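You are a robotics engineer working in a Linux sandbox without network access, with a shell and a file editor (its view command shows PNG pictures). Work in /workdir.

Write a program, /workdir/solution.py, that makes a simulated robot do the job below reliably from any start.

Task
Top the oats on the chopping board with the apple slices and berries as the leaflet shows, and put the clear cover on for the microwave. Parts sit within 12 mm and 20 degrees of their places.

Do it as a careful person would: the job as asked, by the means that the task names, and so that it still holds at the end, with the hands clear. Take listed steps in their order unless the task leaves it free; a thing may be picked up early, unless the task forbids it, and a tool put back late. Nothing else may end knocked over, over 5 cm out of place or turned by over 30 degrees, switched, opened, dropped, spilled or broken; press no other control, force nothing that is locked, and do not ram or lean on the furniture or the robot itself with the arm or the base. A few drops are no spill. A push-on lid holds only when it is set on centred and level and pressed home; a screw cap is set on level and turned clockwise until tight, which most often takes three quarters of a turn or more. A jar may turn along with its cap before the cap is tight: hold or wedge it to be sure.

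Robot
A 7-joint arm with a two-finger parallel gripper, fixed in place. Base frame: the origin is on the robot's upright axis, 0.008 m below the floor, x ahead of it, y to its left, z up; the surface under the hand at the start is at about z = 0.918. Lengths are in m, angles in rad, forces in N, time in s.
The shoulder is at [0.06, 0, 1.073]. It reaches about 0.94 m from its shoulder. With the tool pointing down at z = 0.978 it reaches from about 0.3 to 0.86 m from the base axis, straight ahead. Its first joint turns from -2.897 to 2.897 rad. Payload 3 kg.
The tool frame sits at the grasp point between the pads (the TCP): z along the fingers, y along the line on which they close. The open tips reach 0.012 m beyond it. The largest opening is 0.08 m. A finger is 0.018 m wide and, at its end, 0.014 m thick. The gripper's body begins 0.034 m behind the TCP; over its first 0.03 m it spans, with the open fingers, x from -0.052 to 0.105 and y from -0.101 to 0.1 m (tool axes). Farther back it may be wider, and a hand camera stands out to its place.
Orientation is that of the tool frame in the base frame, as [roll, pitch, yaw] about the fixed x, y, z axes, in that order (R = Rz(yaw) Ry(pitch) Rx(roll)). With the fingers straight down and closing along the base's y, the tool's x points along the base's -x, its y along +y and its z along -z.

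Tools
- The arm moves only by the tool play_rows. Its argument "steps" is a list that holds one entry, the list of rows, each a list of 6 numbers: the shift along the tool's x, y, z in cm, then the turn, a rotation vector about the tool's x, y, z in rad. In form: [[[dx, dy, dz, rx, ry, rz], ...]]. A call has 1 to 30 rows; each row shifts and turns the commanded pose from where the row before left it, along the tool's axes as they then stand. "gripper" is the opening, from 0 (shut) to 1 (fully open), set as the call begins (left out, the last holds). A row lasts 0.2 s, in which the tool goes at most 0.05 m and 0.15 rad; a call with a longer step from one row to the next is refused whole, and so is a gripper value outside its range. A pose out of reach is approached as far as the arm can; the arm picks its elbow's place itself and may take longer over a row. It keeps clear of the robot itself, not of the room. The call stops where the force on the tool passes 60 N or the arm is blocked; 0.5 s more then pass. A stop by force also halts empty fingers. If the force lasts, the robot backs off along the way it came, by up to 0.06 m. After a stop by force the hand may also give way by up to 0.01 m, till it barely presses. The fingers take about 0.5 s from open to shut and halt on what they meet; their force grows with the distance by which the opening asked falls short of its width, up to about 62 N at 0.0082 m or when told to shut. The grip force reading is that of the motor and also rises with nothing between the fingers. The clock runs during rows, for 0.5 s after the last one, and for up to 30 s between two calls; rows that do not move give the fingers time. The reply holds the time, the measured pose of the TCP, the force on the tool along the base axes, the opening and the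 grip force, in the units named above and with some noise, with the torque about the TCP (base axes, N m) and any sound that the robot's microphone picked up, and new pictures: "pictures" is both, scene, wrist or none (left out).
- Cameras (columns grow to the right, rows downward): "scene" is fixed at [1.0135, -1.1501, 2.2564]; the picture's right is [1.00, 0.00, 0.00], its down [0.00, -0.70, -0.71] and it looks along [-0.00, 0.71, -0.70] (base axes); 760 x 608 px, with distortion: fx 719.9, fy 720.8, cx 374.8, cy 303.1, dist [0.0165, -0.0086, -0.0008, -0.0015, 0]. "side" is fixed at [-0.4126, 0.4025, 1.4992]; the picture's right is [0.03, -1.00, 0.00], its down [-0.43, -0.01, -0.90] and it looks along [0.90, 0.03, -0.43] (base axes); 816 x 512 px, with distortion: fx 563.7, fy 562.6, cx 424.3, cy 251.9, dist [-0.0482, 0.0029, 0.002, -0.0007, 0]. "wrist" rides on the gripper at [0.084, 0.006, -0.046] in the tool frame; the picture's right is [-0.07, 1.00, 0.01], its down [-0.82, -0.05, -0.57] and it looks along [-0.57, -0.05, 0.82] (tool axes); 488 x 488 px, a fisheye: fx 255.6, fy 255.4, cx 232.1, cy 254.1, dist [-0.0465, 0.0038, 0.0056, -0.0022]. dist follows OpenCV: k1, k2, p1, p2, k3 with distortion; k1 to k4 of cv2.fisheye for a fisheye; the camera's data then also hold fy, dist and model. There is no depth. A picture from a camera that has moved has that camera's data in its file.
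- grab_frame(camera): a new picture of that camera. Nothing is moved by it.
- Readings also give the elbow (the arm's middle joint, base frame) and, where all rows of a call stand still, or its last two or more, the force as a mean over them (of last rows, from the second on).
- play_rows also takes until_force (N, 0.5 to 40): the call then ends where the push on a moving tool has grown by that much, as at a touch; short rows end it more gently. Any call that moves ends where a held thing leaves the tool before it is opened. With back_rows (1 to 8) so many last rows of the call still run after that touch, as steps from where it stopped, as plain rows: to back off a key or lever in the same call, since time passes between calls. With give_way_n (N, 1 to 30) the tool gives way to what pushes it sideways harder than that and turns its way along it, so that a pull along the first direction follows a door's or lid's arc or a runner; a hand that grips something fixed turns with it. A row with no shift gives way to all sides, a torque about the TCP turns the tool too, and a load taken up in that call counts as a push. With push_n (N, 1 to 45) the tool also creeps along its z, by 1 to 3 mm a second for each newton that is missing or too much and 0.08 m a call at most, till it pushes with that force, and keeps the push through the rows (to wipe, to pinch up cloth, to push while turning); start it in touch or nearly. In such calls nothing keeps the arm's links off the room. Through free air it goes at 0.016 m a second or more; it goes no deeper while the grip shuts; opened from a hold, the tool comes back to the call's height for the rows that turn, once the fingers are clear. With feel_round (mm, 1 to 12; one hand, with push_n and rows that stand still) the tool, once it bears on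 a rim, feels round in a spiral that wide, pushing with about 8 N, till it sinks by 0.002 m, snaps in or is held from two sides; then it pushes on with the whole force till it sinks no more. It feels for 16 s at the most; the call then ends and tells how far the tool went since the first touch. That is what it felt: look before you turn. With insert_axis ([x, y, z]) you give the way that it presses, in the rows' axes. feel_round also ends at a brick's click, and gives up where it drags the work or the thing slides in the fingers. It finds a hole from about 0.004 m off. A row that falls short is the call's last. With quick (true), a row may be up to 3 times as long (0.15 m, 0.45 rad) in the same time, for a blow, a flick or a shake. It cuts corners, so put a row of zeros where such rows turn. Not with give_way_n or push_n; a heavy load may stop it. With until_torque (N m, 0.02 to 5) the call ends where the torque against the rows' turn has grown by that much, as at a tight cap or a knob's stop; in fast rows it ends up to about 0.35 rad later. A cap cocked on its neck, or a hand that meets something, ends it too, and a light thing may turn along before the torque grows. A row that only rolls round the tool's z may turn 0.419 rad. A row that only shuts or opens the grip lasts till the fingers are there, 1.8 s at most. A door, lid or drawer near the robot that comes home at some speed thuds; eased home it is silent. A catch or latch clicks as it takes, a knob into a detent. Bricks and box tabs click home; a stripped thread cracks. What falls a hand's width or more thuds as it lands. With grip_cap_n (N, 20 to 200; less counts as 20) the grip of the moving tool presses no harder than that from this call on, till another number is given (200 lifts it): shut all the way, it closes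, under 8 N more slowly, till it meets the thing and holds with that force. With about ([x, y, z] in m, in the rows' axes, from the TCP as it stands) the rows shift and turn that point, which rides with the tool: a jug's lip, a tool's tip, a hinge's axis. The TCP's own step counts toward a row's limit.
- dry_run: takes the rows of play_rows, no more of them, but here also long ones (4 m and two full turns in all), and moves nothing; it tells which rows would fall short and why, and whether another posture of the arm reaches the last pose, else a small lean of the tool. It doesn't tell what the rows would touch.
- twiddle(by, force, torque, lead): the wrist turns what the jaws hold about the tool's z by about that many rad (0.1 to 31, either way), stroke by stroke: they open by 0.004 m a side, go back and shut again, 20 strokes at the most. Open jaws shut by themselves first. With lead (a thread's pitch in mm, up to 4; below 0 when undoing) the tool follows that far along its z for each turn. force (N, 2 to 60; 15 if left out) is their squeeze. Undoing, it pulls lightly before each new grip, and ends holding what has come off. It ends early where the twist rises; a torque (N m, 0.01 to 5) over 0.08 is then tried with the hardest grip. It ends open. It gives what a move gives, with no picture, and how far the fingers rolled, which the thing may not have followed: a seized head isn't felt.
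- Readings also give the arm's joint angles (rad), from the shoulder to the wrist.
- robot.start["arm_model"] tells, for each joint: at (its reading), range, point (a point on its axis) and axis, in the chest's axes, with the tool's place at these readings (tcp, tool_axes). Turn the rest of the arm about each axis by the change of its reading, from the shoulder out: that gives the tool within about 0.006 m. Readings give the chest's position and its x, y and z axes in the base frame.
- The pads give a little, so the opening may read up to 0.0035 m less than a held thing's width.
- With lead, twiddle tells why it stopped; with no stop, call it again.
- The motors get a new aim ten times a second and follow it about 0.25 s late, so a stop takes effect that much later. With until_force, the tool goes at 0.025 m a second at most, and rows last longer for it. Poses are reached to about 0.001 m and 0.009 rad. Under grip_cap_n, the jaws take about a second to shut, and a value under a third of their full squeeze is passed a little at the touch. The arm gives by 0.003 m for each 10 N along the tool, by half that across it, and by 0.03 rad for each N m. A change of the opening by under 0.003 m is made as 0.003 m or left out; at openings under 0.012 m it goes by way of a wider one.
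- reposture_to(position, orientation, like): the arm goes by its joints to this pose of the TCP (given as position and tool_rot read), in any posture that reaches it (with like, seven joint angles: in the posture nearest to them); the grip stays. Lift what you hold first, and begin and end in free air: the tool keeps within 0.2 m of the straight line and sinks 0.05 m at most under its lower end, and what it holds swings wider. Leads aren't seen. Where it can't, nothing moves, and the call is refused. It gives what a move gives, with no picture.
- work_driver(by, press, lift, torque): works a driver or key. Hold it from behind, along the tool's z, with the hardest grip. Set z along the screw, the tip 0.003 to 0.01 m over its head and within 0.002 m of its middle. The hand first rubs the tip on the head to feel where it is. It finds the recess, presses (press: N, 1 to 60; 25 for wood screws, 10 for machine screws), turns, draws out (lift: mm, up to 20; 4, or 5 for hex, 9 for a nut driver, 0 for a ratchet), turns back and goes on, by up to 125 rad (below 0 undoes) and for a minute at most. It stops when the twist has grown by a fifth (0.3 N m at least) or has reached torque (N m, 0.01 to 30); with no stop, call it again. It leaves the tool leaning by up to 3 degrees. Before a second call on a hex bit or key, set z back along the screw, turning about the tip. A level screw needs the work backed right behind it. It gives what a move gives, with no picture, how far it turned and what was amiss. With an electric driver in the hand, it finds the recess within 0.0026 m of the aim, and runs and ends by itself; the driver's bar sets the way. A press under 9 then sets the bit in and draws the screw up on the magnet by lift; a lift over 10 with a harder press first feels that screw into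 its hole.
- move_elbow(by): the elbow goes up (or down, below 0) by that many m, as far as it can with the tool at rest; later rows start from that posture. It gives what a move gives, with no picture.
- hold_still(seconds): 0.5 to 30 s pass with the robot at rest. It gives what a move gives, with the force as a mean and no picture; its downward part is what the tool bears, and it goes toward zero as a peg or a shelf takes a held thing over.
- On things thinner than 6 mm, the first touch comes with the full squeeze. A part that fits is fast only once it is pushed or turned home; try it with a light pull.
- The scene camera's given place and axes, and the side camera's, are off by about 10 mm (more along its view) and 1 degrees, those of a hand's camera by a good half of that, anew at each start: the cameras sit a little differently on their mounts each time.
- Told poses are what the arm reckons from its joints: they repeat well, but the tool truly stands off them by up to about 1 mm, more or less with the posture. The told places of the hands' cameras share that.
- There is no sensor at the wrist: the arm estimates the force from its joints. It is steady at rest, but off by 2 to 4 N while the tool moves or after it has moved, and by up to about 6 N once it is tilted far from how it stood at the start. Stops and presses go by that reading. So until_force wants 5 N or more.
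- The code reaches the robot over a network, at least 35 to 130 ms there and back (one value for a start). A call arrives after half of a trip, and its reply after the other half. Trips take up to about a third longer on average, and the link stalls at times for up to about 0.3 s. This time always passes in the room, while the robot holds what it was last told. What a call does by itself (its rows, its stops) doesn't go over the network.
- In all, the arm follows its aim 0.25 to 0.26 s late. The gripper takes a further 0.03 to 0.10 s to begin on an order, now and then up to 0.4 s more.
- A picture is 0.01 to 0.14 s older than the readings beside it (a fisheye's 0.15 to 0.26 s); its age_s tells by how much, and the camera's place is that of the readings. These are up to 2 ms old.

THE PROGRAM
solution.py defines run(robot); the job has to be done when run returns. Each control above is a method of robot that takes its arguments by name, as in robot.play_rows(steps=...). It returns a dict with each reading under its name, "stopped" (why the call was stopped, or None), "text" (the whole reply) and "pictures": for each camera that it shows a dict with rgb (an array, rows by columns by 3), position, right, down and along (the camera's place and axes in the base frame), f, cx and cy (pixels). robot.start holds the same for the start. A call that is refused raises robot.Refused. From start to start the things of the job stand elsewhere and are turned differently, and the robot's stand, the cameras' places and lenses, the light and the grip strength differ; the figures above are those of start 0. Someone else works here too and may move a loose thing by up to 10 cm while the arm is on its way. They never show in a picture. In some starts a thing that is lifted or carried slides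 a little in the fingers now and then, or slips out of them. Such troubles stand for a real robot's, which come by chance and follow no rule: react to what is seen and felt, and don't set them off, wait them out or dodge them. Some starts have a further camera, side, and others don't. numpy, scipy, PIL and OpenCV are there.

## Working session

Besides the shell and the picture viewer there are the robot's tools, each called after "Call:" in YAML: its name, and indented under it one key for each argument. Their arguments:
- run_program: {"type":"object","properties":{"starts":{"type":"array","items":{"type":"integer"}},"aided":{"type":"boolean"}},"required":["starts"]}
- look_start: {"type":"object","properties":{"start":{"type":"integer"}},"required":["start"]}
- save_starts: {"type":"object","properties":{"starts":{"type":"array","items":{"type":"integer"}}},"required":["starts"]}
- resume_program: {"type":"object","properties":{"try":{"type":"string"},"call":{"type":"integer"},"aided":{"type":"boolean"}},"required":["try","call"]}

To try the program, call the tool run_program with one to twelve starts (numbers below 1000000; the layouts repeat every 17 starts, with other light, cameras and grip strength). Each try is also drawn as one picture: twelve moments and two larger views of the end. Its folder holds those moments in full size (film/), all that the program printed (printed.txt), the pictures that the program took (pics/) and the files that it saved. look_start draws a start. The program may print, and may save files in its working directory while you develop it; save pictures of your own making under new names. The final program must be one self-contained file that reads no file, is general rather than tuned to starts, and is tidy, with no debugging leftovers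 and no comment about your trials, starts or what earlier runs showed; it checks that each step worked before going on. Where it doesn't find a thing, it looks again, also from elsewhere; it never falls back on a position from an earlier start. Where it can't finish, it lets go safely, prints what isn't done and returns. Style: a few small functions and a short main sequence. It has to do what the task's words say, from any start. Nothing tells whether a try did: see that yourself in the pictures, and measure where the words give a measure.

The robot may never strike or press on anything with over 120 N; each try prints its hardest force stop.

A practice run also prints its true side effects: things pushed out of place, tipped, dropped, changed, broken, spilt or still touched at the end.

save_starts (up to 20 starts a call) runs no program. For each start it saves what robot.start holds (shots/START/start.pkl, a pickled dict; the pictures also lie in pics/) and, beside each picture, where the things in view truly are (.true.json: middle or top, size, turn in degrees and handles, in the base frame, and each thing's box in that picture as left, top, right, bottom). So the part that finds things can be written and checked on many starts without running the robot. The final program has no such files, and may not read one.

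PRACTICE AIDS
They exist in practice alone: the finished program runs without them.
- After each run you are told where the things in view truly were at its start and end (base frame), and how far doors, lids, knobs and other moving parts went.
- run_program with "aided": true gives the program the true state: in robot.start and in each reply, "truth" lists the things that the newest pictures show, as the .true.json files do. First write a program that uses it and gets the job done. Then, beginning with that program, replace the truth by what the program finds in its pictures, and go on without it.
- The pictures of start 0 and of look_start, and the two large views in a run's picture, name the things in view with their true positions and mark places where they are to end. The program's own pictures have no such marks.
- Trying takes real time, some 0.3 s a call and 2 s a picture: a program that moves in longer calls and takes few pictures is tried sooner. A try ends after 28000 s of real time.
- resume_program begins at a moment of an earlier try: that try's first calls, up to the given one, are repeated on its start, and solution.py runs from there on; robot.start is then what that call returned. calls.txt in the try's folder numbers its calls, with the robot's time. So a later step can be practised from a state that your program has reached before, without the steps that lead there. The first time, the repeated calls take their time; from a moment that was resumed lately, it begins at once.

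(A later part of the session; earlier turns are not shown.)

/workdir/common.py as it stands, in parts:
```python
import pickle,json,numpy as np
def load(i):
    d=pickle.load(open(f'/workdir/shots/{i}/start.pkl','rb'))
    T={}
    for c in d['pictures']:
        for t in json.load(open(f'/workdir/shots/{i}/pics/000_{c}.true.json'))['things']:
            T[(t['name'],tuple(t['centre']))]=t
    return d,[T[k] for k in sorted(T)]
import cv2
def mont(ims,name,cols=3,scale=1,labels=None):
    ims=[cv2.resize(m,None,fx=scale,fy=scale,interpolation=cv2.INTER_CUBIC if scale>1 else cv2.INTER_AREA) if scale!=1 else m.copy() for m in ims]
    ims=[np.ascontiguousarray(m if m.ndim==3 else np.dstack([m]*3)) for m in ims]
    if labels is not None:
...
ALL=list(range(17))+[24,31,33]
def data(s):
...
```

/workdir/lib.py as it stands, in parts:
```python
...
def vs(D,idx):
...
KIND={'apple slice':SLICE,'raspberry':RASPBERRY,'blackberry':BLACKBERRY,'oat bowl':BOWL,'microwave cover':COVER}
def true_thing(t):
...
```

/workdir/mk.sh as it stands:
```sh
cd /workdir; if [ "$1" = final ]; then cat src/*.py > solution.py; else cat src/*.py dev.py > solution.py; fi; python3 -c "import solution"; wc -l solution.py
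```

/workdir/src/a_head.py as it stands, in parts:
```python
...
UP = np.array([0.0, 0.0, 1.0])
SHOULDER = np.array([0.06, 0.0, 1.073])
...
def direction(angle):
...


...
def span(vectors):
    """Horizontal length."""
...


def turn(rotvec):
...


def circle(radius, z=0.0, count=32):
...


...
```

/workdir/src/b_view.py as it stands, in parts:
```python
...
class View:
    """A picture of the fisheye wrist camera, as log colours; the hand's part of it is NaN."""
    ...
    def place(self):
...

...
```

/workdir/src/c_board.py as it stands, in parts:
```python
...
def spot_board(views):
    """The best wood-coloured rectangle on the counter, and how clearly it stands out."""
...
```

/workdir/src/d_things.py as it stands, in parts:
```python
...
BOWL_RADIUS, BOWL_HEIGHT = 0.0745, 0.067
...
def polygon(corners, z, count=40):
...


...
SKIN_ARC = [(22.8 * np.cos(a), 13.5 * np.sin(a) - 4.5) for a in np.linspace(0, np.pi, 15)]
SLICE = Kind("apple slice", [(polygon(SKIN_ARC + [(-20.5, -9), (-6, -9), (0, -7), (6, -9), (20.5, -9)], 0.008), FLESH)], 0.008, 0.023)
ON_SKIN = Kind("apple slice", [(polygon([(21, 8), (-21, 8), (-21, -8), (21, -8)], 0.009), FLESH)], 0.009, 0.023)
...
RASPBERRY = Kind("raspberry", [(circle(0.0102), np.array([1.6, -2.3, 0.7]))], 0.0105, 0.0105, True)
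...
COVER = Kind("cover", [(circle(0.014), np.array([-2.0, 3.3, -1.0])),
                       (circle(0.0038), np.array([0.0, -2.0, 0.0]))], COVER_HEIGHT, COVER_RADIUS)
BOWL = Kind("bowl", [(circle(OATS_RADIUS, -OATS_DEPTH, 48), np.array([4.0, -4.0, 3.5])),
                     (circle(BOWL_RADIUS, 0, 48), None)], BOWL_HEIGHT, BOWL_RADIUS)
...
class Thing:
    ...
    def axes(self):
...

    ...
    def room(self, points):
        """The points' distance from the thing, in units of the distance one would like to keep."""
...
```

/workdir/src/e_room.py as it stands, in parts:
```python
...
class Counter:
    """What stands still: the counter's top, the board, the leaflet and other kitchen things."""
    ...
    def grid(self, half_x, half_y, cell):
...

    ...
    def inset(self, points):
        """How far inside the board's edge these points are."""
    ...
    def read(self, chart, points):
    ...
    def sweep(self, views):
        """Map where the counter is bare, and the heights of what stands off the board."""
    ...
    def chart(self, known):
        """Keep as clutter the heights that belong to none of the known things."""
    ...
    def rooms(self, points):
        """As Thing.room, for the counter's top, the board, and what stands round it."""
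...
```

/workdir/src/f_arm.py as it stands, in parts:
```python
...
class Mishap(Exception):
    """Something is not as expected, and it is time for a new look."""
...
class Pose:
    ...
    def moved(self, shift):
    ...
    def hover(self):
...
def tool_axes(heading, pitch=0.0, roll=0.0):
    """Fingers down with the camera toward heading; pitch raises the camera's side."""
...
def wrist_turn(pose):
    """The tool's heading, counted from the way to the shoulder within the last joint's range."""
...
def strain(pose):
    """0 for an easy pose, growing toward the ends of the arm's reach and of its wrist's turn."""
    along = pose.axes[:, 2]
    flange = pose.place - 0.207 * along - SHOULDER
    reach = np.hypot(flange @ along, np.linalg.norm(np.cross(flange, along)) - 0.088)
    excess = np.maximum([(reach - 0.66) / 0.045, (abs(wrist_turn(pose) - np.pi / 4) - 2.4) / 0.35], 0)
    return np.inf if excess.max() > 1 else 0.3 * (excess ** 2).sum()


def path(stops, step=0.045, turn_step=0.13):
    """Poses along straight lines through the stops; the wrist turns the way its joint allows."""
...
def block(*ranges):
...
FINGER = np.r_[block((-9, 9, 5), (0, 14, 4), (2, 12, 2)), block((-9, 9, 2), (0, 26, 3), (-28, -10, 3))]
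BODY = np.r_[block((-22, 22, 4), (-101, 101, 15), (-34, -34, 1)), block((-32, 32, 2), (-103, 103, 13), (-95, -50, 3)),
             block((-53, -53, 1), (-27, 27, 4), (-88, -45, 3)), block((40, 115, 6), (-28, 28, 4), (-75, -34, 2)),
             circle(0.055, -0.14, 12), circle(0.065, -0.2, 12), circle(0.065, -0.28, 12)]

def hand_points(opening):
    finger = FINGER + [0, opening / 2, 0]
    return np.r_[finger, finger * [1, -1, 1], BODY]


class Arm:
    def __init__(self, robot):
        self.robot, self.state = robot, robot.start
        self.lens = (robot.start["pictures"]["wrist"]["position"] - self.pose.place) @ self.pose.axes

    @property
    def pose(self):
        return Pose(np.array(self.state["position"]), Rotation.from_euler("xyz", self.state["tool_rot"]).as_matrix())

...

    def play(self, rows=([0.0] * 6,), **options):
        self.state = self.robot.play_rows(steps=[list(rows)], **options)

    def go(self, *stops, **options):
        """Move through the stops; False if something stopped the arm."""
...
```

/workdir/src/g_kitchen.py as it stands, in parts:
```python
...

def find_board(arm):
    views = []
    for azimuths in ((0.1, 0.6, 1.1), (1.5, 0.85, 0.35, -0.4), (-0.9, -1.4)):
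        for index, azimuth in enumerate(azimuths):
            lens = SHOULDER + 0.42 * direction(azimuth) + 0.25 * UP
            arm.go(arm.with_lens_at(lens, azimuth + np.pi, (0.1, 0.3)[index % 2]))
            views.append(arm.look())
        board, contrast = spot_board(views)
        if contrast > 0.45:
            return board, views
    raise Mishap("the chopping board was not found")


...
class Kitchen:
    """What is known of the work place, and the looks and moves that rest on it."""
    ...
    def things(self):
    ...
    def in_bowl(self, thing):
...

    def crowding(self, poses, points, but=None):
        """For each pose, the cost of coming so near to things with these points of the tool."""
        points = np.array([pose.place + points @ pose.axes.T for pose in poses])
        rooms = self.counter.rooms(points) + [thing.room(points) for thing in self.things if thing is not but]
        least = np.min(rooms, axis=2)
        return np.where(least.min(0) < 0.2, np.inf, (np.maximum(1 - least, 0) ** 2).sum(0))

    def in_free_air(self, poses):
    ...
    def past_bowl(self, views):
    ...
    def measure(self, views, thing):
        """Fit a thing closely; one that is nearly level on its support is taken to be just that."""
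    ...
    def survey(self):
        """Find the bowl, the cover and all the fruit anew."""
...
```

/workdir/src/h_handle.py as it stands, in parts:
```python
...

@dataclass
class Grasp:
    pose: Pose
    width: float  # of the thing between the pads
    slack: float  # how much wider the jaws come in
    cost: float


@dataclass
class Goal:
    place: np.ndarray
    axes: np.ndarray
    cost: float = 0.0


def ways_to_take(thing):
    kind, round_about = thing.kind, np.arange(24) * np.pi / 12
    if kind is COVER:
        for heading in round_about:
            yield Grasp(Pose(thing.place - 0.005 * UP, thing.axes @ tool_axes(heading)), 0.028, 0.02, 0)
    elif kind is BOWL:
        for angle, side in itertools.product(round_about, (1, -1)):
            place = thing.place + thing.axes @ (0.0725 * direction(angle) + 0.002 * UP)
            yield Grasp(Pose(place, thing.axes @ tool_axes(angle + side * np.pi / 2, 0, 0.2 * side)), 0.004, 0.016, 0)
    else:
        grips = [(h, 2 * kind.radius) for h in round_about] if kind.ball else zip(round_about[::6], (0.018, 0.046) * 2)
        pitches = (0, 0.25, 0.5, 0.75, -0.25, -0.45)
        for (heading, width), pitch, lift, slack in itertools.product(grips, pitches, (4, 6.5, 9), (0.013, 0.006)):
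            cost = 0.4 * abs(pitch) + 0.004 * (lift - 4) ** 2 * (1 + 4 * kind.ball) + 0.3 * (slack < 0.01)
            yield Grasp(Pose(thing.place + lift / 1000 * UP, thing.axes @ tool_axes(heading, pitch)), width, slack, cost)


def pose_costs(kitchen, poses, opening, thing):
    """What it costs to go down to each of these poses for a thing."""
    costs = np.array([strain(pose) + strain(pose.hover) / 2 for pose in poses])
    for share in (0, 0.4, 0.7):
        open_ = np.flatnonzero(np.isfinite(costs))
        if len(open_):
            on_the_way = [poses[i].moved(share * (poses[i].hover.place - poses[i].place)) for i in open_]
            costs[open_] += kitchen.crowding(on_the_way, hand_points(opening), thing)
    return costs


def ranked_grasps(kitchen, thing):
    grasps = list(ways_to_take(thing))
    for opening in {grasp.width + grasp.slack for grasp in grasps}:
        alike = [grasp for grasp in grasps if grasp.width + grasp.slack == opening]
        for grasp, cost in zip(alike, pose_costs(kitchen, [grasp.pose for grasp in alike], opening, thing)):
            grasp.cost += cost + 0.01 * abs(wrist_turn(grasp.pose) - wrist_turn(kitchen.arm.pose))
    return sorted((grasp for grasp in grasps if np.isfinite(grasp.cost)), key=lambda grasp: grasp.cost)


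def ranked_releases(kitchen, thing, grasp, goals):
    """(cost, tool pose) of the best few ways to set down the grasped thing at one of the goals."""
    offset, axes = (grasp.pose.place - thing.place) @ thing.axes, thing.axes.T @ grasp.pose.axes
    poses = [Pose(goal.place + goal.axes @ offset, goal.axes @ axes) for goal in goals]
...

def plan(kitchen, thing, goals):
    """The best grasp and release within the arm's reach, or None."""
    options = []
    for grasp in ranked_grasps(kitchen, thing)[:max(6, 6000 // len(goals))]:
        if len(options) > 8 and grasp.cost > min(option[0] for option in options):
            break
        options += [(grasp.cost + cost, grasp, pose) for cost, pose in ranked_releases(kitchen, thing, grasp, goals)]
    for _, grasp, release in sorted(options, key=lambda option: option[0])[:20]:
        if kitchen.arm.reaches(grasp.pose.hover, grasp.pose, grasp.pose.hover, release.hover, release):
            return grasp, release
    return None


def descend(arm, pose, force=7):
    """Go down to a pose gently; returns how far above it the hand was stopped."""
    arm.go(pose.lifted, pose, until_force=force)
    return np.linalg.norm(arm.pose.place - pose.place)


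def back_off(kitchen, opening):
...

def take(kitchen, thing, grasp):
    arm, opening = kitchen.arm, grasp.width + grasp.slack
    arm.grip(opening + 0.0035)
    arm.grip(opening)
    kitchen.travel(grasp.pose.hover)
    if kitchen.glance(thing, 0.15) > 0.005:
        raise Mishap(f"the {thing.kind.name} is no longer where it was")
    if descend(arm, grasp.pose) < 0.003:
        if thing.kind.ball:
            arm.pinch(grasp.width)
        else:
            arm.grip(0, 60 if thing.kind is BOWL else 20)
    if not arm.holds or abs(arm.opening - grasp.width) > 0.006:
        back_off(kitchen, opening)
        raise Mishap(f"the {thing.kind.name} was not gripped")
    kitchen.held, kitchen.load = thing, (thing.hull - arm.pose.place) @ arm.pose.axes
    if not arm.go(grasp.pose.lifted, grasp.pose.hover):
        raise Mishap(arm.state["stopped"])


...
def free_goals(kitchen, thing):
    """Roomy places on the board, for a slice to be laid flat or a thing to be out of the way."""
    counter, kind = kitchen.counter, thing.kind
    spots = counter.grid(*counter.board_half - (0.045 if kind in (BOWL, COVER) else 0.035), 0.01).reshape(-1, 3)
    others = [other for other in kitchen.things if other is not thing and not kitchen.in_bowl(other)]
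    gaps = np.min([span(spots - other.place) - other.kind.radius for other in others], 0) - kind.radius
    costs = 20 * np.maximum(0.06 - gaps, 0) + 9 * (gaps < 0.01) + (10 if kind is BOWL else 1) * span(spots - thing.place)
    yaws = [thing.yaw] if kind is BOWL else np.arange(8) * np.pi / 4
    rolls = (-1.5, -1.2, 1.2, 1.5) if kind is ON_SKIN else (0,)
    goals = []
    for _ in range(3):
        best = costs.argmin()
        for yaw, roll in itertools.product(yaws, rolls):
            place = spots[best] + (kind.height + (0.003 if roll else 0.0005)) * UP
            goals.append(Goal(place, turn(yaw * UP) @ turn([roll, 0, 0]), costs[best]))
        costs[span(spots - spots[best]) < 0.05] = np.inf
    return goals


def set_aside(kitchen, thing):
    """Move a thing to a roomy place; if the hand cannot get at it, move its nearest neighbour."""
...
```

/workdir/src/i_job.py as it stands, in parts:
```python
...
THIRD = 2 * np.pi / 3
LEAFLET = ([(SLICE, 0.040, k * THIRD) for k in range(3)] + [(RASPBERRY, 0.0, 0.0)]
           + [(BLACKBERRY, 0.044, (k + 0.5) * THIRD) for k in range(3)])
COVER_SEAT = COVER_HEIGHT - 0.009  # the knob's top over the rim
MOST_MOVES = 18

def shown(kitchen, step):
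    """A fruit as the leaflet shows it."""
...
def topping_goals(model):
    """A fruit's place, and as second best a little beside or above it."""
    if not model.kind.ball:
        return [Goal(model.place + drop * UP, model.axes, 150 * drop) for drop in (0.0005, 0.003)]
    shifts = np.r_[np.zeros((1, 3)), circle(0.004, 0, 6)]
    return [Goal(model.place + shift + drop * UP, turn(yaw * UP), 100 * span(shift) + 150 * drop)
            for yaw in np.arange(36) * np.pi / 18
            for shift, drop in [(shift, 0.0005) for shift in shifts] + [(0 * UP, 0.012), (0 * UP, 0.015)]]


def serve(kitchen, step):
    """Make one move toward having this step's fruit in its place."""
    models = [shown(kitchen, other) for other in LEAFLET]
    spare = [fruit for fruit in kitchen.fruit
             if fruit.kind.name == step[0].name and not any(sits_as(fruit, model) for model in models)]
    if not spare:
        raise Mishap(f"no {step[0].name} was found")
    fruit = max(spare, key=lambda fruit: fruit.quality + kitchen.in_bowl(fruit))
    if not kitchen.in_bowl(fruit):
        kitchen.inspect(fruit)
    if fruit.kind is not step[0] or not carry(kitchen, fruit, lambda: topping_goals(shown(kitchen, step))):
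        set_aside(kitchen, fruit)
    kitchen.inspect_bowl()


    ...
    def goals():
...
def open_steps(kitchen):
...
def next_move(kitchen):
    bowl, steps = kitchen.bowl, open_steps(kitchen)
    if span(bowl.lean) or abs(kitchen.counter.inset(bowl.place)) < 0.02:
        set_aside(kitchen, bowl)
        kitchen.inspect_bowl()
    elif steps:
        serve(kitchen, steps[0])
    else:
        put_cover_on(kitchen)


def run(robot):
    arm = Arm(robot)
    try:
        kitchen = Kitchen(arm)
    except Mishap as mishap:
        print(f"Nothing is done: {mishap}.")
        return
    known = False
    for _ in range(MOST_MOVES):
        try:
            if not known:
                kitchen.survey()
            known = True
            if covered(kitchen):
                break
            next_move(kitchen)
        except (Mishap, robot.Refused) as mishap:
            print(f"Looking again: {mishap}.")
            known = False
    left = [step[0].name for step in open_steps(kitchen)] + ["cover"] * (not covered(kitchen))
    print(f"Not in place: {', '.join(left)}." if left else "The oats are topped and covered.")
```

```bash
cd /workdir && cat >> lib.py <<'E'
class FakeArm(Arm):
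    def __init__(s): s.state=dict(position=[.4,.4,1.1],tool_rot=[np.pi,0,np.pi],grip_width=.03,grasp_force=0); s.lens=np.array([.09,0,-.045])
    def reaches(s,*a): return True
def fake(s):
    import os
    D=data(s); k=Kitchen.__new__(Kitchen); k.arm=FakeArm(); k.held=None; k.load=np.zeros((0,3)); k.false_leads=[]
    f=f'/workdir/data/counter{s}.pkl'; k.counter=Counter.__new__(Counter)
    if not os.path.exists(f):
        View.mount_error=np.zeros(6); V=vs(D,range(14)); C=Counter(V,spot_board(V[:3])[0]); C.sweep(V); pickle.dump(vars(C),open(f,'wb'))
    vars(k.counter).update(pickle.load(open(f,'rb'))); View.mount_error=D['fix']
    T=[true_thing(t)[0] for t in D['S'] if t['name'] in KIND]
    k.bowl=[t for t in T if t.kind is BOWL][0]; k.cover=[t for t in T if t.kind is COVER][0]; k.fruit=[t for t in T if t.kind not in (BOWL,COVER)]
    return k,D
def pp(p):
    e=np.degrees(Rotation.from_matrix(p.axes).as_euler('ZYX')); return f"z{p.place[2]:.4f} h{e[0]:.0f} p{-e[1]:.0f} w{np.degrees(wrist_turn(p)):.0f}"
E
python3 - <<'E'
from lib import *
k,D=fake(0); t=k.fruit[0]
g=list(ways_to_take(t))[0]; print(pp(g.pose),strain(g.pose))
P=(g.pose.place+hand_points(.03)@g.pose.axes.T)[None]
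print([r.min().round(2) for r in k.counter.rooms(P)+[x.room(P) for x in k.things]])
G=ranked_grasps(k,t); print(len(G))
m=shown(k,LEAFLET[0]); print(m.place,ranked_releases(k,t,G[0],topping_goals(m)))
print(plan(k,t,topping_goals(m)))
E
sed -n 38,44p runs/013_start0/calls.txt | cut -c1-300
```

```text
z0.9450 h151 p-0 w-86 0.1246188167167835
[np.float64(7.49), np.float64(0.49), np.float64(-1.96), np.float64(-0.59), np.float64(7.94), np.float64(2.0), np.float64(52.49), np.float64(32.78), np.float64(15.36), np.float64(50.29), np.float64(54.25), np.float64(37.23)]
0
38 74.1 s play_rows
39 75.3 s play_rows
40 76.0 s play_rows
41 78.0 s play_rows
42 78.8 s play_rows
43 80.1 s play_rows
44 80.9 s play_rowsTraceback (most recent call last):
  File "<stdin>", line 7, in <module>
IndexError: list index out of range
```

```bash
cd /workdir && python3 - <<'E'
from lib import *
k,D=fake(0); t=k.fruit[0]
for g in list(ways_to_take(t))[36:144:6]:
    P=(g.pose.place+hand_points(g.width+g.slack)@g.pose.axes.T)[None]
    print(pp(g.pose),round(strain(g.pose),2),round(strain(g.pose.hover),2),np.array([r.min().round(2) for r in k.counter.rooms(P)+[x.room(P) for x in k.things[:2]]]))
E
```

```text
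z0.9450 h-119 p-0 w4 0.12 0.28 [ 7.49  0.49  1.   -1.55  7.73]
z0.9450 h-119 p14 w4 inf inf [ 6.56 -0.44  0.36  0.18  8.23]
z0.9450 h-119 p29 w4 inf inf [ 6.07 -0.93 -0.68  1.49  9.08]
z0.9450 h-119 p43 w4 inf inf [ 6.03 -0.97 -4.4   2.86 10.32]
z0.9450 h-119 p-14 w4 0.0 0.0 [ 6.56 -0.44  1.   -1.04  6.78]
z0.9450 h-119 p-26 w4 0.0 0.0 [ 3.79 -3.21  1.   -1.57  5.65]
z0.9450 h-29 p-0 w94 0.12 0.28 [ 7.49  0.49 -1.96 -0.59  7.94]
z0.9450 h-29 p14 w94 0.1 0.24 [ 6.56 -0.44 -1.67  0.05  6.39]
z0.9450 h-29 p29 w94 0.1 0.22 [ 6.07 -0.93 -1.84  0.65  5.15]
z0.9450 h-29 p43 w94 0.12 0.24 [ 6.03 -0.97 -2.17  1.57  4.26]
z0.9450 h-29 p-14 w94 0.17 inf [ 6.56 -0.44 -2.32 -1.03  8.9 ]
z0.9450 h-29 p-26 w94 0.23 inf [ 3.79 -2.9  -2.63 -2.03  9.74]
z0.9450 h61 p-0 w184 0.13 0.29 [ 7.49  0.49 -2.95  1.9   8.44]
z0.9450 h61 p14 w184 0.0 0.0 [ 6.56 -0.44 -1.07  0.9   6.78]
z0.9450 h61 p29 w184 0.0 0.0 [ 6.07 -0.93  1.   -0.31  5.41]
z0.9450 h61 p43 w184 0.0 0.0 [ 6.03 -0.97  1.   -0.99  4.4 ]
z0.9450 h61 p-14 w184 inf inf [ 6.56 -0.44 -4.45  2.81  9.46]
z0.9450 h61 p-26 w184 inf inf [ 3.79 -0.87 -5.31  3.7  10.34]
```

```bash
cd /workdir && python3 - <<'E'
s=open('src/f_arm.py').read()
s=s.replace("(reach - 0.66) / 0.045","(reach - 0.67) / 0.046")
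s=s.replace(" block((40, 115, 6), (-28, 28, 4), (-75, -34, 2)),","")
i=s.index("def hand_points"); j=s.index("class Arm")
s=s[:i-2]+"CAMERA = np.r_[block((-55, 12, 6), (-22, 22, 4), (8, 8, 1)), block((30, 30, 1), (-22, 22, 4), (-30, -8, 2))]  # from its lens\n\n\n"+s[j:]
s=s.replace('''    def play(self''','''    def hand(self, opening):
        """Points on the hand, in the tool's axes."""
        finger = FINGER + [0, opening / 2, 0]
        return np.r_[finger, finger * [1, -1, 1], BODY, CAMERA + self.lens]

    def play(self''')
open('src/f_arm.py','w').write(s)
s=open('src/g_kitchen.py').read().replace("hand_points(","self.arm.hand(");open('src/g_kitchen.py','w').write(s)
s=open('src/h_handle.py').read().replace("hand_points(","kitchen.arm.hand(")
i=s.index("        grips = [(h"); j=s.index("def pose_costs")
s=s[:i]+'''        grips = [(heading, 2 * kind.radius, 0) for heading in round_about] if kind.ball else SLICE_GRIPS
        lifts = (0.004, 0.0065) if kind.ball else (0.007, 0.01, 0.013)
        for (heading, width, cost), pitch, lift, slack in itertools.product(grips, np.arange(-3, 7) * 0.15, lifts, (0.013, 0.006)):
            corner = 0.009 * abs(np.sin(pitch)) + 0.012 * (np.cos(pitch) - 1)
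            pose = Pose(thing.place + (lift + corner) * UP, thing.axes @ tool_axes(heading, pitch))
            yield Grasp(pose, width, slack, cost + 0.4 * abs(pitch) + 60 * (lift - lifts[0]) + 0.3 * (slack < 0.01))


'''+s[j:]
s=s.replace('''@dataclass
class Grasp''','''# Heading, width and cost: across a slice, or by its ends, square or askew.
SLICE_GRIPS = [(half + heading, width, cost) for half in (0, np.pi) for heading, width, cost in
               ((0, 0.018, 0), (np.pi / 2, 0.046, 0), (1.25, 0.044, 0.4), (1.89, 0.044, 0.4), (1.0, 0.041, 1), (2.14, 0.041, 1))]


@dataclass
class Grasp''')
open('src/h_handle.py','w').write(s)
s=open('src/i_job.py').read().replace("0.0005, 0.003","0.001, 0.004").replace("(shift, 0.0005)","(shift, 0.001)");open('src/i_job.py','w').write(s)
E
cat > t8.py <<'E'
from lib import *
from multiprocessing import Pool
cv2.setNumThreads(1)
def one(s):
    k,D=fake(s); k.counter.chart(k.things); out=[]; t0=time.time()
    for t in k.things:
        i=min(range(14,len(D['L']),3),key=lambda i:span(D['L'][i]['tag'][1]-t.place)); V=vs(D,range(i,i+3))
        vars(t).update(vars(k.measure(V if t.kind in (BOWL,COVER) else k.past_bowl(V),t)))
        if t.quality<.62: out.append(f'[q {t.kind.name} {t.quality:.2f}]')
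    def d(r): return 'NONE' if not r else f"{r[0].cost:.1f}"+(f"({pp(r[0].pose)[8:]} wd{r[0].width*1000:.0f})" if r[0].cost>.6 else '')
    if span(k.bowl.lean) or abs(k.counter.inset(k.bowl.place))<.02:
        g=free_goals(k,k.bowl); r=plan(k,k.bowl,g); out.append(f'BOWL l{np.degrees(span(k.bowl.lean)):.0f} {d(r)} by {span(g[0].place-k.bowl.place):.3f}'); k.bowl=Thing(BOWL,g[0].place)
    for st in LEAFLET:
        t=[f for f in k.fruit if f.kind.name==st[0].name and not k.in_bowl(f)][0]; m=shown(k,st)
        r=plan(k,t,topping_goals(m)) if t.kind is st[0] else None
        if not r: r=plan(k,t,free_goals(k,t)); out.append(f'{t.kind.name[0]}-aside {d(r)}')
        else:
            e=r[1].place-m.place-(r[0].pose.place-t.place); out.append(f'{t.kind.name[0]} {d(r)}'+(f'<{span(e)*1000:.0f},{e[2]*1000:.0f}>' if np.linalg.norm(e)>.002 else ''))
        vars(t).update(vars(m))
    return f'{s}: '+' | '.join(out)+' t%d'%(time.time()-t0)
with Pool(2) as p:
    for r in p.imap(one,ALL): print(r)
E
export OMP_NUM_THREADS=1 OPENBLAS_NUM_THREADS=1; python3 t8.py
```

```text
0: a-aside 0.6(h61 p17 w184 wd46) | a 0.2 | a 0.1 | r 0.2<4,1> | b 0.0 | b-aside NONE | b 0.0 t8
1: a 0.0 | a 0.2 | a 0.3 | r 0.2<4,1> | b 0.1 | b 0.0 | b 0.0 t9
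2: a 0.2 | a-aside 0.7(h-147 p-0 w-10 wd44) | a-aside 0.2 | r 0.0<0,15> | b 0.0 | b 0.4 | b 0.0 t8
3: BOWL l0 0.0 by 0.095 | a 0.1 | a 0.3 | a 1.2(h-18 p34 w124 wd18) | r 0.7(h-1 p-17 w149 wd21)<0,12> | b 0.2 | b 0.4 | b 0.0 t6
4: a-aside 0.1 | a-aside 0.7(h38 p26 w168 wd44) | a-aside 0.0 | r 0.0<0,15> | b 0.0 | b 0.0 | b 0.0 t10
5: a 0.1 | a-aside 0.1 | a-aside 0.1 | r 0.0<0,15> | b-aside NONE | b-aside NONE | b 0.0 t7
6: [q blackberry 0.44] | a 0.0 | a-aside 0.4 | a-aside NONE | r 0.2<4,1> | b 0.0 | b-aside NONE | b 0.5 t6
7: a 0.0 | a-aside 0.3 | a-aside 1.5(h18 p-9 w163 wd44) | r 0.4<4,1> | b 0.0 | b 0.1 | b 0.0 t9
8: a 0.2<3,0> | a 0.0 | a-aside 0.7(h-115 p9 w23 wd46) | r 0.0<0,15> | b 0.0 | b 0.0 | b 0.2 t9
9: a-aside 0.1 | a-aside 0.6 | a 0.0 | r-aside NONE | b 0.2 | b 1.2(h149 p-9 w-92 wd22) | b 0.2 t5
10: [q blackberry 0.54] | a 0.0 | a 0.2 | a 0.6 | r 0.1<0,15> | b 0.0 | b-aside NONE | b 0.3 t6
11: a-aside NONE | a-aside 0.2 | a 1.1(h-28 p17 w103 wd18) | r 0.0<0,15> | b 0.1 | b 0.0 | b 0.0 t9
12: a-aside 0.6 | a 0.0 | a 0.4 | r 0.3<0,12> | b 0.1 | b 0.0 | b 0.1 t8
13: BOWL l16 0.0 by 0.078 | a 0.3 | a-aside 0.0 | a-aside 0.0 | r 0.4<0,12> | b 0.2 | b 0.0 | b 0.0 t9
14: [q blackberry 0.52] | [q blackberry 0.31] | a-aside 0.5 | a-aside 0.1 | a 0.5 | r-aside NONE | b-aside NONE | b 0.0 | b-aside NONE t6
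15: a 0.1<4,0> | a 0.0 | a 0.0 | r-aside NONE | b 0.0 | b 0.0 | b 0.0 t7
16: [q blackberry 0.56] | BOWL l14 0.0 by 0.108 | a 1.0(h-141 p-9 w-7 wd18) | a-aside 1.3(h-143 p-9 w-7 wd41) | a-aside NONE | r 0.3<4,1> | b 0.0 | b 0.0 | b 0.4 t9
24: a 0.0 | a 0.4 | a-aside 1.6(h3 p-9 w149 wd41) | r 0.2<4,1> | b 0.0 | b 0.1 | b 0.0 t9
31: a-aside NONE | a-aside 0.4 | a 0.4 | r-aside NONE | b-aside NONE | b 0.0 | b-aside NONE t6
33: [q blackberry 0.52] | BOWL l19 0.0 by 0.090 | a 0.9(h-142 p-9 w-8 wd18) | a-aside 1.3(h-143 p-9 w-7 wd41) | a-aside NONE | r 0.3<4,1> | b 0.0 | b 0.0 | b 0.4 t8
```

```bash
cd /workdir && cat >> lib.py <<'E'
def why(k,t):
    best=[]
    for g in ways_to_take(t):
        P=np.array([g.pose.place+u*(g.pose.hover.place-g.pose.place)+k.arm.hand(g.width+g.slack)@g.pose.axes.T for u in (0,.4,.7)]).reshape(1,-1,3)
        r=[x.min() for x in k.counter.rooms(P)+[x.room(P) for x in k.things if x is not t]]; r=np.r_[r[:5],min(r[5:])]
        if np.isfinite(strain(g.pose)+strain(g.pose.hover)): best.append((r.min(),pp(g.pose)[8:],g.width,tuple(np.minimum(r,9).round(1).tolist())))
    lf=-((t.place-k.counter.leaflet_foot)@direction(k.counter.ahead))
    return f"\n      {t.kind.name} r{span(t.place-SHOULDER):.3f} inset{k.counter.inset(t.place):.3f} bowl{span(t.place-k.bowl.place):.3f} leaf{lf:.3f} {max(best)[1:] if best else 'unreach'}\n"
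E
sed -i "s/-aside {d(r)}')/-aside {d(r)}'+(why(k,t) if not r else ''))/" t8.py; export OMP_NUM_THREADS=1 OPENBLAS_NUM_THREADS=1; python3 t8.py | grep -E '^      |^[0-9]+:' | sed 's/^\([0-9]*\):.*/\1/' | grep -B1 '^   ' | grep -v '^--'
```

```text
0
      blackberry r0.766 inset0.008 bowl0.119 leaf0.040 ('h13 p-0 w146', 0.022, (9.0, 2.7, 0.0, 0.0, 9.0, 1.6))
5
      blackberry r0.830 inset-0.012 bowl0.170 leaf0.010 ('h34 p34 w189', 0.022, (2.7, 0.6, 0.5, -0.1, 9.0, 1.1))
      blackberry r0.766 inset0.024 bowl0.112 leaf0.044 ('h52 p9 w196', 0.022, (9.0, 2.8, -0.7, -0.2, 0.3, 1.5))
6
      apple slice r0.708 inset0.012 bowl0.117 leaf0.047 ('h-125 p9 w7', 0.041, (9.0, 4.5, 1.0, -0.1, 1.1, 0.5))
      blackberry r0.484 inset-0.011 bowl0.123 leaf0.272 ('h40 p43 w171', 0.022, (2.8, -0.1, 1.0, 1.5, 2.9, 1.6))
9
      raspberry r0.783 inset0.024 bowl0.100 leaf0.067 ('h17 p-0 w149', 0.021, (9.0, 2.5, 0.6, -0.0, 9.0, 0.0))
10
      blackberry r0.787 inset-0.018 bowl0.146 leaf0.032 ('h55 p26 w196', 0.022, (1.5, 1.1, 0.4, -0.4, 0.8, 0.5))
11
      apple slice r0.787 inset0.019 bowl0.128 leaf0.052 ('h65 p9 w202', 0.044, (9.0, 4.5, 0.1, -0.1, 0.5, 9.0))
14
      raspberry r0.739 inset-0.014 bowl0.202 leaf0.033 ('h-131 p9 w-11', 0.021, (2.5, 0.6, 0.3, 3.2, 0.2, 0.5))
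      blackberry r0.754 inset-0.038 bowl0.151 leaf0.009 ('h49 p26 w181', 0.022, (2.7, 6.0, -0.8, -0.3, 3.2, 0.8))
      blackberry r0.739 inset-0.020 bowl0.176 leaf0.027 ('h-120 p-0 w4', 0.022, (2.7, 1.5, 0.4, 0.1, 0.2, 5.0))
15
      raspberry r0.797 inset-0.028 bowl0.177 leaf0.003 ('h-119 p-17 w19', 0.021, (2.5, 3.8, 0.6, 0.1, 9.0, 1.0))
16
      apple slice r0.768 inset-0.017 bowl0.195 leaf0.043 ('h158 p-9 w-48', 0.044, (5.0, 5.5, 1.0, 2.6, 9.0, 5.7))
31
      apple slice r0.480 inset-0.021 bowl0.187 leaf0.289 ('h58 p52 w176', 0.041, (5.0, 1.7, 1.0, 5.0, 4.7, 9.0))
      raspberry r0.739 inset-0.013 bowl0.202 leaf0.030 ('h-131 p9 w-11', 0.021, (2.5, 0.4, 0.2, 3.3, 0.2, 0.5))
      blackberry r0.755 inset-0.038 bowl0.152 leaf0.005 ('h49 p26 w181', 0.022, (2.8, 6.1, -0.9, -0.2, 3.2, 1.1))
      blackberry r0.739 inset-0.018 bowl0.175 leaf0.025 ('h-120 p-0 w4', 0.022, (2.8, 1.1, 0.3, 0.1, 0.1, 5.0))
33
      apple slice r0.772 inset-0.021 bowl0.198 leaf0.040 ('h167 p-9 w-39', 0.041, (5.0, 6.4, 1.0, 1.5, 9.0, 6.2))
```

```bash
cd /workdir && python3 - <<'E'
from lib import *
out=SLICE.outlines[0][0]; poly=polygon(SKIN_ARC + [(-20.5, -9), (20.5, -9)],0,200)
for r in (.039,.040,.041,.042):
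    S=np.concatenate([(poly+[r,0,0])@turn(k*THIRD*UP).T for k in range(3)])
    res=[]
    for lim in (0,.003,.005,.007,.009):
        best=(-9,)
        for th in np.radians(np.arange(0,60,2)):
            L=S@turn(th*UP)
            for dx in np.arange(-lim,lim+1e-6,.001):
                for dy in (-.002,0,.002):
                    q=abs(L[:,:2]-[dx,dy])-[.009,.026]; g=np.where(q.max(1)>0,np.hypot(*np.maximum(q,0).T),q.max(1)).min()
                    best=max(best,(round(g*1000,1),round(np.degrees(th)),round(dx*1000),dy*1000))
        res.append(tuple(float(x) for x in best))
    print(r,res)
E
```

```text
0.039 [(-4.6, 50.0, 0.0, -2.0), (-1.8, 52.0, -3.0, -2.0), (-0.1, 52.0, -5.0, -2.0), (0.9, 52.0, -6.0, -2.0), (0.9, 52.0, -6.0, -2.0)]
0.04 [(-4.0, 50.0, 0.0, -2.0), (-1.4, 52.0, -3.0, -2.0), (0.4, 52.0, -5.0, -2.0), (1.7, 52.0, -7.0, 2.0), (1.7, 52.0, -7.0, 2.0)]
0.041 [(-3.5, 54.0, 0.0, 2.0), (-1.0, 52.0, -3.0, -2.0), (0.9, 52.0, -5.0, -2.0), (2.7, 52.0, -7.0, -2.0), (2.7, 52.0, -7.0, -2.0)]
0.042 [(-2.8, 52.0, 0.0, -2.0), (-0.4, 52.0, -3.0, -2.0), (1.4, 54.0, -5.0, 2.0), (3.4, 54.0, -7.0, 2.0), (3.4, 54.0, -7.0, 2.0)]
```

```bash
cd /workdir && python3 - <<'E'
s=open('src/h_handle.py').read()
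i=s.index("def ways_to_take"); j=s.index("def plan(")
s=s[:i]+'''def ways_to_take(thing):
    kind = thing.kind
    if kind is COVER:
        for heading in ALL_ROUND:
            yield Grasp(Pose(thing.place - 0.005 * UP, thing.axes @ tool_axes(heading)), 0.028, 0.02, 0)
    elif kind is BOWL:
        for angle, side in itertools.product(ALL_ROUND, (1, -1)):
            rim = thing.axes @ (0.0735 * direction(angle) + 0.002 * UP)
            pose = Pose(thing.place + rim, thing.axes @ tool_axes(angle + side * np.pi / 2, 0, 0.2 * side))
            yield Grasp(pose, 0.004, 0.018, 2 + 100 * rim[2])
    else:
        grips = [(heading, 2 * kind.radius, 0) for heading in ALL_ROUND] if kind.ball else SLICE_GRIPS
        lifts = (0.004, 0.0065) if kind.ball else (0.007, 0.01, 0.013)
        for (heading, width, awkward), pitch in itertools.product(grips, np.arange(-3, 7) * 0.15):
            axes = thing.axes @ tool_axes(heading, pitch)
            corner = 0.009 * abs(np.sin(pitch)) + 0.012 * (np.cos(pitch) - 1)
            for lift, aside, slack in itertools.product(lifts, (0, -0.0035, 0.0035), (0.013, 0.006)):
                cost = awkward + 0.4 * abs(pitch) + 60 * (lift - lifts[0] + abs(aside)) + 0.3 * (slack < 0.01)
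                yield Grasp(Pose(thing.place + (lift + corner) * UP + aside * axes[:, 0], axes), width, slack, cost)


def pose_costs(kitchen, poses, opening, but):
    """What it costs to go down to each of these poses; the things in but do not count."""
    costs = np.array([strain(pose) + strain(pose.hover) / 2 for pose in poses])
    for share in (0, 0.4, 0.7):
        possible = np.flatnonzero(np.isfinite(costs))
        if len(possible):
            on_the_way = [poses[i].moved(share * (poses[i].hover.place - poses[i].place)) for i in possible]
            costs[possible] += kitchen.crowding(on_the_way, kitchen.arm.hand(opening), but)
    return costs


def ranked_grasps(kitchen, thing, but=()):
    grasps = list(ways_to_take(thing))
    for opening in {grasp.opening for grasp in grasps}:
        alike = [grasp for grasp in grasps if grasp.opening == opening]
        for grasp, cost in zip(alike, pose_costs(kitchen, [grasp.pose for grasp in alike], opening, [thing, *but])):
            grasp.cost += cost + 0.01 * abs(wrist_turn(grasp.pose) - np.pi / 4)
    return sorted((grasp for grasp in grasps if np.isfinite(grasp.cost)), key=lambda grasp: grasp.cost)


def ranked_releases(kitchen, thing, grasp, goals):
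    """(cost, tool pose) of the best few ways to set down the grasped thing at one of the goals."""
    in_tool = (thing.place - grasp.pose.place) @ grasp.pose.axes
    holds = [(thing.axes.T @ grasp.pose.axes, 0)]
    if thing.kind.ball and span(grasp.pose.axes[:, 2]) > 0.1:
        holds.append((tool_axes(0), 1))
    options = [(goal.cost + cost, Pose(goal.place - goal.axes @ axes @ in_tool, goal.axes @ axes))
               for axes, cost in holds for goal in goals]
    costs = pose_costs(kitchen, [pose for _, pose in options], grasp.width + 0.003, [thing])
    costs += [cost + 0.01 * abs(wrist_turn(pose) - wrist_turn(grasp.pose)) for cost, pose in options]
    return [(costs[i], options[i][1]) for i in np.argsort(costs)[:3] if np.isfinite(costs[i])]


'''+s[j:]
i=s.index("def plan("); j=s.index("def descend(")
s=s[:i]+'''def plan(kitchen, thing, goals):
    """The best grasp and release within the arm's reach, or None."""
    options, tried = [], []
    for grasp in ranked_grasps(kitchen, thing):
        if len(options) > 8 and grasp.cost + min(goal.cost for goal in goals) > min(option[0] for option in options):
            break
        in_tool = np.round([UP, thing.place - grasp.pose.place] @ grasp.pose.axes, 4).tolist()
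        if not thing.kind.ball or tried.count(in_tool) < 2:
            tried.append(in_tool)
            options += [(grasp.cost + cost, grasp, pose) for cost, pose in ranked_releases(kitchen, thing, grasp, goals)]
    for _, grasp, release in sorted(options, key=lambda option: option[0])[:20]:
        if kitchen.arm.reaches(grasp.pose.hover, grasp.pose, grasp.pose.hover, release.hover, release):
            return grasp, release
    return None


'''+s[j:]
s=s.replace('''    cost: float


@dataclass
class Goal''','''    cost: float

    @property
    def opening(self):
        return self.width + self.slack


@dataclass
class Goal''')
s=s.replace("# Heading, width","ALL_ROUND = np.arange(24) * np.pi / 12\n# Heading, width")
s=s.replace("kitchen.arm, grasp.width + grasp.slack","kitchen.arm, grasp.opening")
s=s.replace('''    if not arm.go(grasp.pose.lifted, grasp.pose.hover):
        raise Mishap(arm.state["stopped"])
''','')
s=s.replace('''        take(kitchen, thing, grasp)
''','''        take(kitchen, thing, grasp)
        if not arm.go(grasp.pose.lifted, grasp.pose.hover):
            raise Mishap(arm.state["stopped"])
''')
s=s.replace("(0.045 if kind in (BOWL, COVER) else 0.035)","0.035").replace(" + (10 if kind is BOWL else 1) * span"," + span")
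s=s.replace('''    yaws = [thing.yaw] if kind is BOWL else np.arange(8) * np.pi / 4
    rolls = (-1.5, -1.2, 1.2, 1.5) if kind is ON_SKIN else (0,)
''','''    rolls = {-1.5: 0, 1.5: 0, -1.15: 0.3, 1.15: 0.3, 0: 2} if kind is ON_SKIN else {0: 0}
''').replace("product(yaws, rolls)","product(ALL_ROUND[::3], rolls)").replace("turn([roll, 0, 0]), costs[best])","turn([roll, 0, 0]), costs[best] + rolls[roll])").replace("(0.003 if roll else 0.0005)","(0.003 if roll else 0.001)")
s+='''def bowl_goal(kitchen):
    """A better place for the bowl, if it does not stand firmly or keeps the hand from some fruit."""
    counter, bowl = kitchen.counter, kitchen.bowl
    loose = [thing for thing in kitchen.things if thing is not bowl and not kitchen.in_bowl(thing)]
    spots = counter.grid(*counter.board_half - 0.03, 0.015).reshape(-1, 3) + BOWL_HEIGHT * UP
    spots = np.r_[[bowl.place], spots[span(spots - bowl.place) < 0.13]]
    costs = 1.2 + 15 * span(spots - bowl.place) + 30 * np.maximum(0.045 - counter.inset(spots), 0)
    costs[0] = 9 * (span(bowl.lean) > 0 or counter.inset(bowl.place) < 0.02)
    for thing in loose:
        nearest = span(np.linspace(np.broadcast_to(bowl.place, spots.shape), spots, 8) - thing.place).min(0)
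        costs[nearest < min(BOWL_RADIUS + thing.kind.radius + 0.004, nearest[0])] = np.inf
        if thing.kind is not COVER:
            grasps = ranked_grasps(kitchen, thing, [bowl, *kitchen.fruit])
            grasps = grasps[::len(grasps) // 150 + 1]
            costs += [min(4, grasp_cost_beside(kitchen.arm, grasps, Thing(BOWL, spot))) for spot in spots]
    return Goal(spots[costs.argmin()], turn(bowl.yaw * UP)) if costs.argmin() else None


def grasp_cost_beside(arm, grasps, bowl):
    least = np.inf
    for grasp in itertools.takewhile(lambda grasp: grasp.cost < least, grasps):
        room = bowl.room(grasp.pose.place + arm.hand(grasp.opening) @ grasp.pose.axes.T).min()
        least = min(least, grasp.cost + 3 * tightness(room))
    return least


def slide_bowl(kitchen, goal):
    """Pinch the bowl's rim, bring it level with the board and slide it to the goal."""
    arm, bowl = kitchen.arm, kitchen.bowl
    planned = plan(kitchen, bowl, [goal])
    if not planned:
        raise Mishap("the hand cannot get at the bowl")
    grasp, release = planned
    take(kitchen, bowl, grasp)
    arm.go(release.moved((bowl.place - goal.place) * [1, 1, 0] + 0.002 * UP), release.moved(0.002 * UP), until_force=20)
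    arm.go(arm.pose.moved(-0.002 * UP))
    back_off(kitchen, grasp.opening)
    bowl.place = goal.place


'''
open('src/h_handle.py','w').write(s)
s=open('src/g_kitchen.py').read()
s=s.replace("but=None","but=()").replace("if thing is not but]","if thing not in but]").replace('''        least = np.min(rooms, axis=2)
        return np.where(least.min(0) < 0.2, np.inf, (np.maximum(1 - least, 0) ** 2).sum(0))
''','''        return tightness(np.min(rooms, axis=2)).sum(0)
''').replace('''def find_board(''','''def tightness(room):
    return np.where(room < 0.2, np.inf, np.maximum(1 - room, 0) ** 2)


def find_board(''')
open('src/g_kitchen.py','w').write(s)
s=open('src/i_job.py').read()
s=s.replace("(SLICE, 0.040,","(SLICE, 0.041,").replace("(RASPBERRY, 0.0, 0.0)","(RASPBERRY, 0.0, -0.14)")
i=s.index("    shifts = "); j=s.index("def serve")
s=s[:i]+'''    shifts = [0.001 * UP, *circle(0.0035, 0.001, 6) @ model.axes.T, 0.012 * UP, 0.015 * UP]
    return [Goal(model.place + shift, turn((model.yaw + yaw) * UP), 100 * span(shift) + 150 * shift[2])
            for yaw, shift in itertools.product(ALL_ROUND, shifts)]


'''+s[j:]
s=s.replace('''    bowl, steps = kitchen.bowl, open_steps(kitchen)
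    if span(bowl.lean) or abs(kitchen.counter.inset(bowl.place)) < 0.02:
        set_aside(kitchen, bowl)
''','''    steps = open_steps(kitchen)
    better = kitchen.bowl_unsettled and bowl_goal(kitchen)
    kitchen.bowl_unsettled = bool(better)
    if better:
        slide_bowl(kitchen, better)
''').replace("                kitchen.survey()\n","                kitchen.survey()\n                kitchen.bowl_unsettled = True\n")
open('src/i_job.py','w').write(s)
s=open('t8.py').read()
i=s.index("    if span(k.bowl.lean)"); j=s.index("    for st in")
s=s[:i]+'''    g=bowl_goal(k)
    if g:
        r=plan(k,k.bowl,[g]); out.append(f'BOWL {d(r)} by {span(g.place-k.bowl.place):.3f}'); k.bowl=Thing(BOWL,g.place)
'''+s[j:]
open('t8.py','w').write(s)
E
export OMP_NUM_THREADS=1 OPENBLAS_NUM_THREADS=1; python3 t8.py
```

```text
0: BOWL 2.2(h-89 p-0 w37 wd4) by 0.026 | a-aside 0.2 | a 0.3 | a 0.2 | r 0.2<4,1> | b 0.0 | b 0.1 | b 0.0 t22
1: a 0.0 | a 0.2 | a 0.3 | r 0.3<4,1> | b 0.1 | b 0.0 | b 0.0 t19
2: a 0.2 | a-aside 0.7(h-147 p-9 w-10 wd44) | a-aside 0.2 | r 0.2<4,1> | b 0.0 | b 0.3 | b 0.0 t20
3: BOWL 2.2(h-95 p-0 w42 wd4) by 0.073 | a 0.1 | a 0.3 | a 1.2(h-18 p34 w124 wd18) | r 0.5<4,1> | b 0.4 | b 0.0 | b 0.0 t13
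4: a-aside 0.1 | a-aside 0.6(h37 p26 w168 wd44) | a-aside 0.0 | r 0.2<4,1> | b 0.0 | b 0.0 | b 0.0 t25
5: BOWL 2.2(h-102 p-0 w43 wd4) by 0.064 | a 0.2 | a-aside 0.0 | a 0.2 | r 0.2<4,1> | b 0.5 | b 0.3 | b 0.0 t22
6: [q blackberry 0.44] | BOWL 2.2(h-97 p-0 w44 wd4) by 0.056 | a 0.8(h-103 p-17 w52 wd18)<2,1> | a-aside 0.5 | a-aside 0.5 | r 0.3<7,1> | b 0.0 | b 0.9(h-140 p-0 w-9 wd22) | b 0.3<3,1> t17
7: BOWL 2.2(h-93 p-0 w46 wd4) by 0.058 | a 0.0 | a-aside 0.3 | a 0.2 | r 0.2<5,1> | b 0.0 | b 0.1 | b 0.0 t21
8: BOWL 2.2(h-90 p-0 w47 wd4) by 0.011 | a 0.1<3,0> | a 0.0 | a-aside 0.5 | r 0.2<4,1> | b 0.0 | b 0.0 | b 0.2 t22
9: BOWL 2.2(h-77 p0 w47 wd4) by 0.045 | a-aside 0.2 | a-aside 0.1 | a 0.0 | r 0.3<4,1> | b 0.0 | b 1.5(h134 p-9 w-107 wd22) | b 0.0 t15
10: [q blackberry 0.54] | BOWL 2.2(h-101 p-0 w38 wd4) by 0.049 | a 0.0 | a 0.0 | a 0.2 | r 0.2<4,1> | b 0.0 | b 0.4 | b 0.2 t19
11: a-aside NONE
      apple slice r0.787 inset0.019 bowl0.128 leaf0.052 ('h65 p9 w202', 0.044, (9.0, 4.5, 0.1, -0.1, 0.5, 9.0))
 | a-aside 0.2 | a 1.1(h-28 p17 w103 wd18) | r 0.2<4,1> | b 0.1 | b 0.0 | b 0.0 t23
12: a-aside 0.5 | a 0.0 | a 0.4 | r 0.4<4,1> | b 0.1 | b 0.0 | b 0.1 t16
13: BOWL 0.2 by 0.064 | a 0.2 | a-aside 0.0 | a-aside 0.0 | r 0.2<4,1> | b 0.2 | b 0.0 | b 0.0 t18
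14: [q blackberry 0.53] | [q blackberry 0.31] | BOWL 2.2(h-92 p-0 w46 wd4) by 0.057 | a-aside 0.4 | a-aside 0.0 | a 0.1 | r-aside NONE
      raspberry r0.739 inset-0.014 bowl0.199 leaf0.033 ('h-131 p9 w-11', 0.021, (2.5, 0.6, 0.3, 2.7, 0.2, 0.5))
 | b 0.8(h49 p34 w181 wd22)<5,1> | b 0.0 | b-aside NONE
      blackberry r0.739 inset-0.020 bowl0.184 leaf0.027 ('h-135 p9 w-11', 0.022, (3.0, 0.7, 0.0, 0.7, 0.6, 5.9))
 t15
15: BOWL 2.2(h-84 p-0 w45 wd4) by 0.011 | a 0.2<4,0> | a 0.0 | a 0.0 | r 0.8(h-119 p-17 w19 wd21)<4,1> | b 0.0 | b 0.0 | b 0.0 t12
16: [q blackberry 0.51] | BOWL 0.4 by 0.107 | a 0.7(h-141 p-9 w-7 wd18) | a-aside 1.3(h-143 p-9 w-7 wd41) | a-aside 0.1 | r 0.2<6,1> | b 0.0 | b 0.0 | b 0.3 t29
24: BOWL 2.2(h-93 p-0 w46 wd4) by 0.070 | a 0.0 | a 0.4 | a 0.0 | r 0.2<5,1> | b 0.0 | b 0.1 | b 0.0 t20
31: BOWL 2.2(h-92 p-0 w46 wd4) by 0.078 | a-aside 1.3(h26 p34 w144 wd46) | a-aside 0.1 | a 0.0 | r-aside NONE
      raspberry r0.739 inset-0.013 bowl0.203 leaf0.030 ('h-131 p9 w-11', 0.021, (2.5, 0.4, 0.2, 2.4, 0.2, 0.5))
 | b 0.6(h-116 p-17 w16 wd22)<3,1> | b 0.0 | b-aside NONE
      blackberry r0.739 inset-0.018 bowl0.192 leaf0.025 ('h-135 p9 w-11', 0.022, (3.0, 0.3, -0.0, 0.7, 0.6, 7.3))
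 t15
33: [q blackberry 0.53] | BOWL -0.2 by 0.090 | a 0.7(h-142 p-9 w-8 wd18) | a-aside 1.3(h-143 p-9 w-7 wd41) | a-aside 0.6(h-46 p43 w109 wd46) | r 0.2<6,1> | b 0.0 | b 0.0 | b 0.3 t26
```

```bash
cd /workdir && sed -i 's/^MOST_MOVES = 18/MOST_MOVES = 20/' src/i_job.py && sh mk.sh
```

```text
1175 solution.py
```

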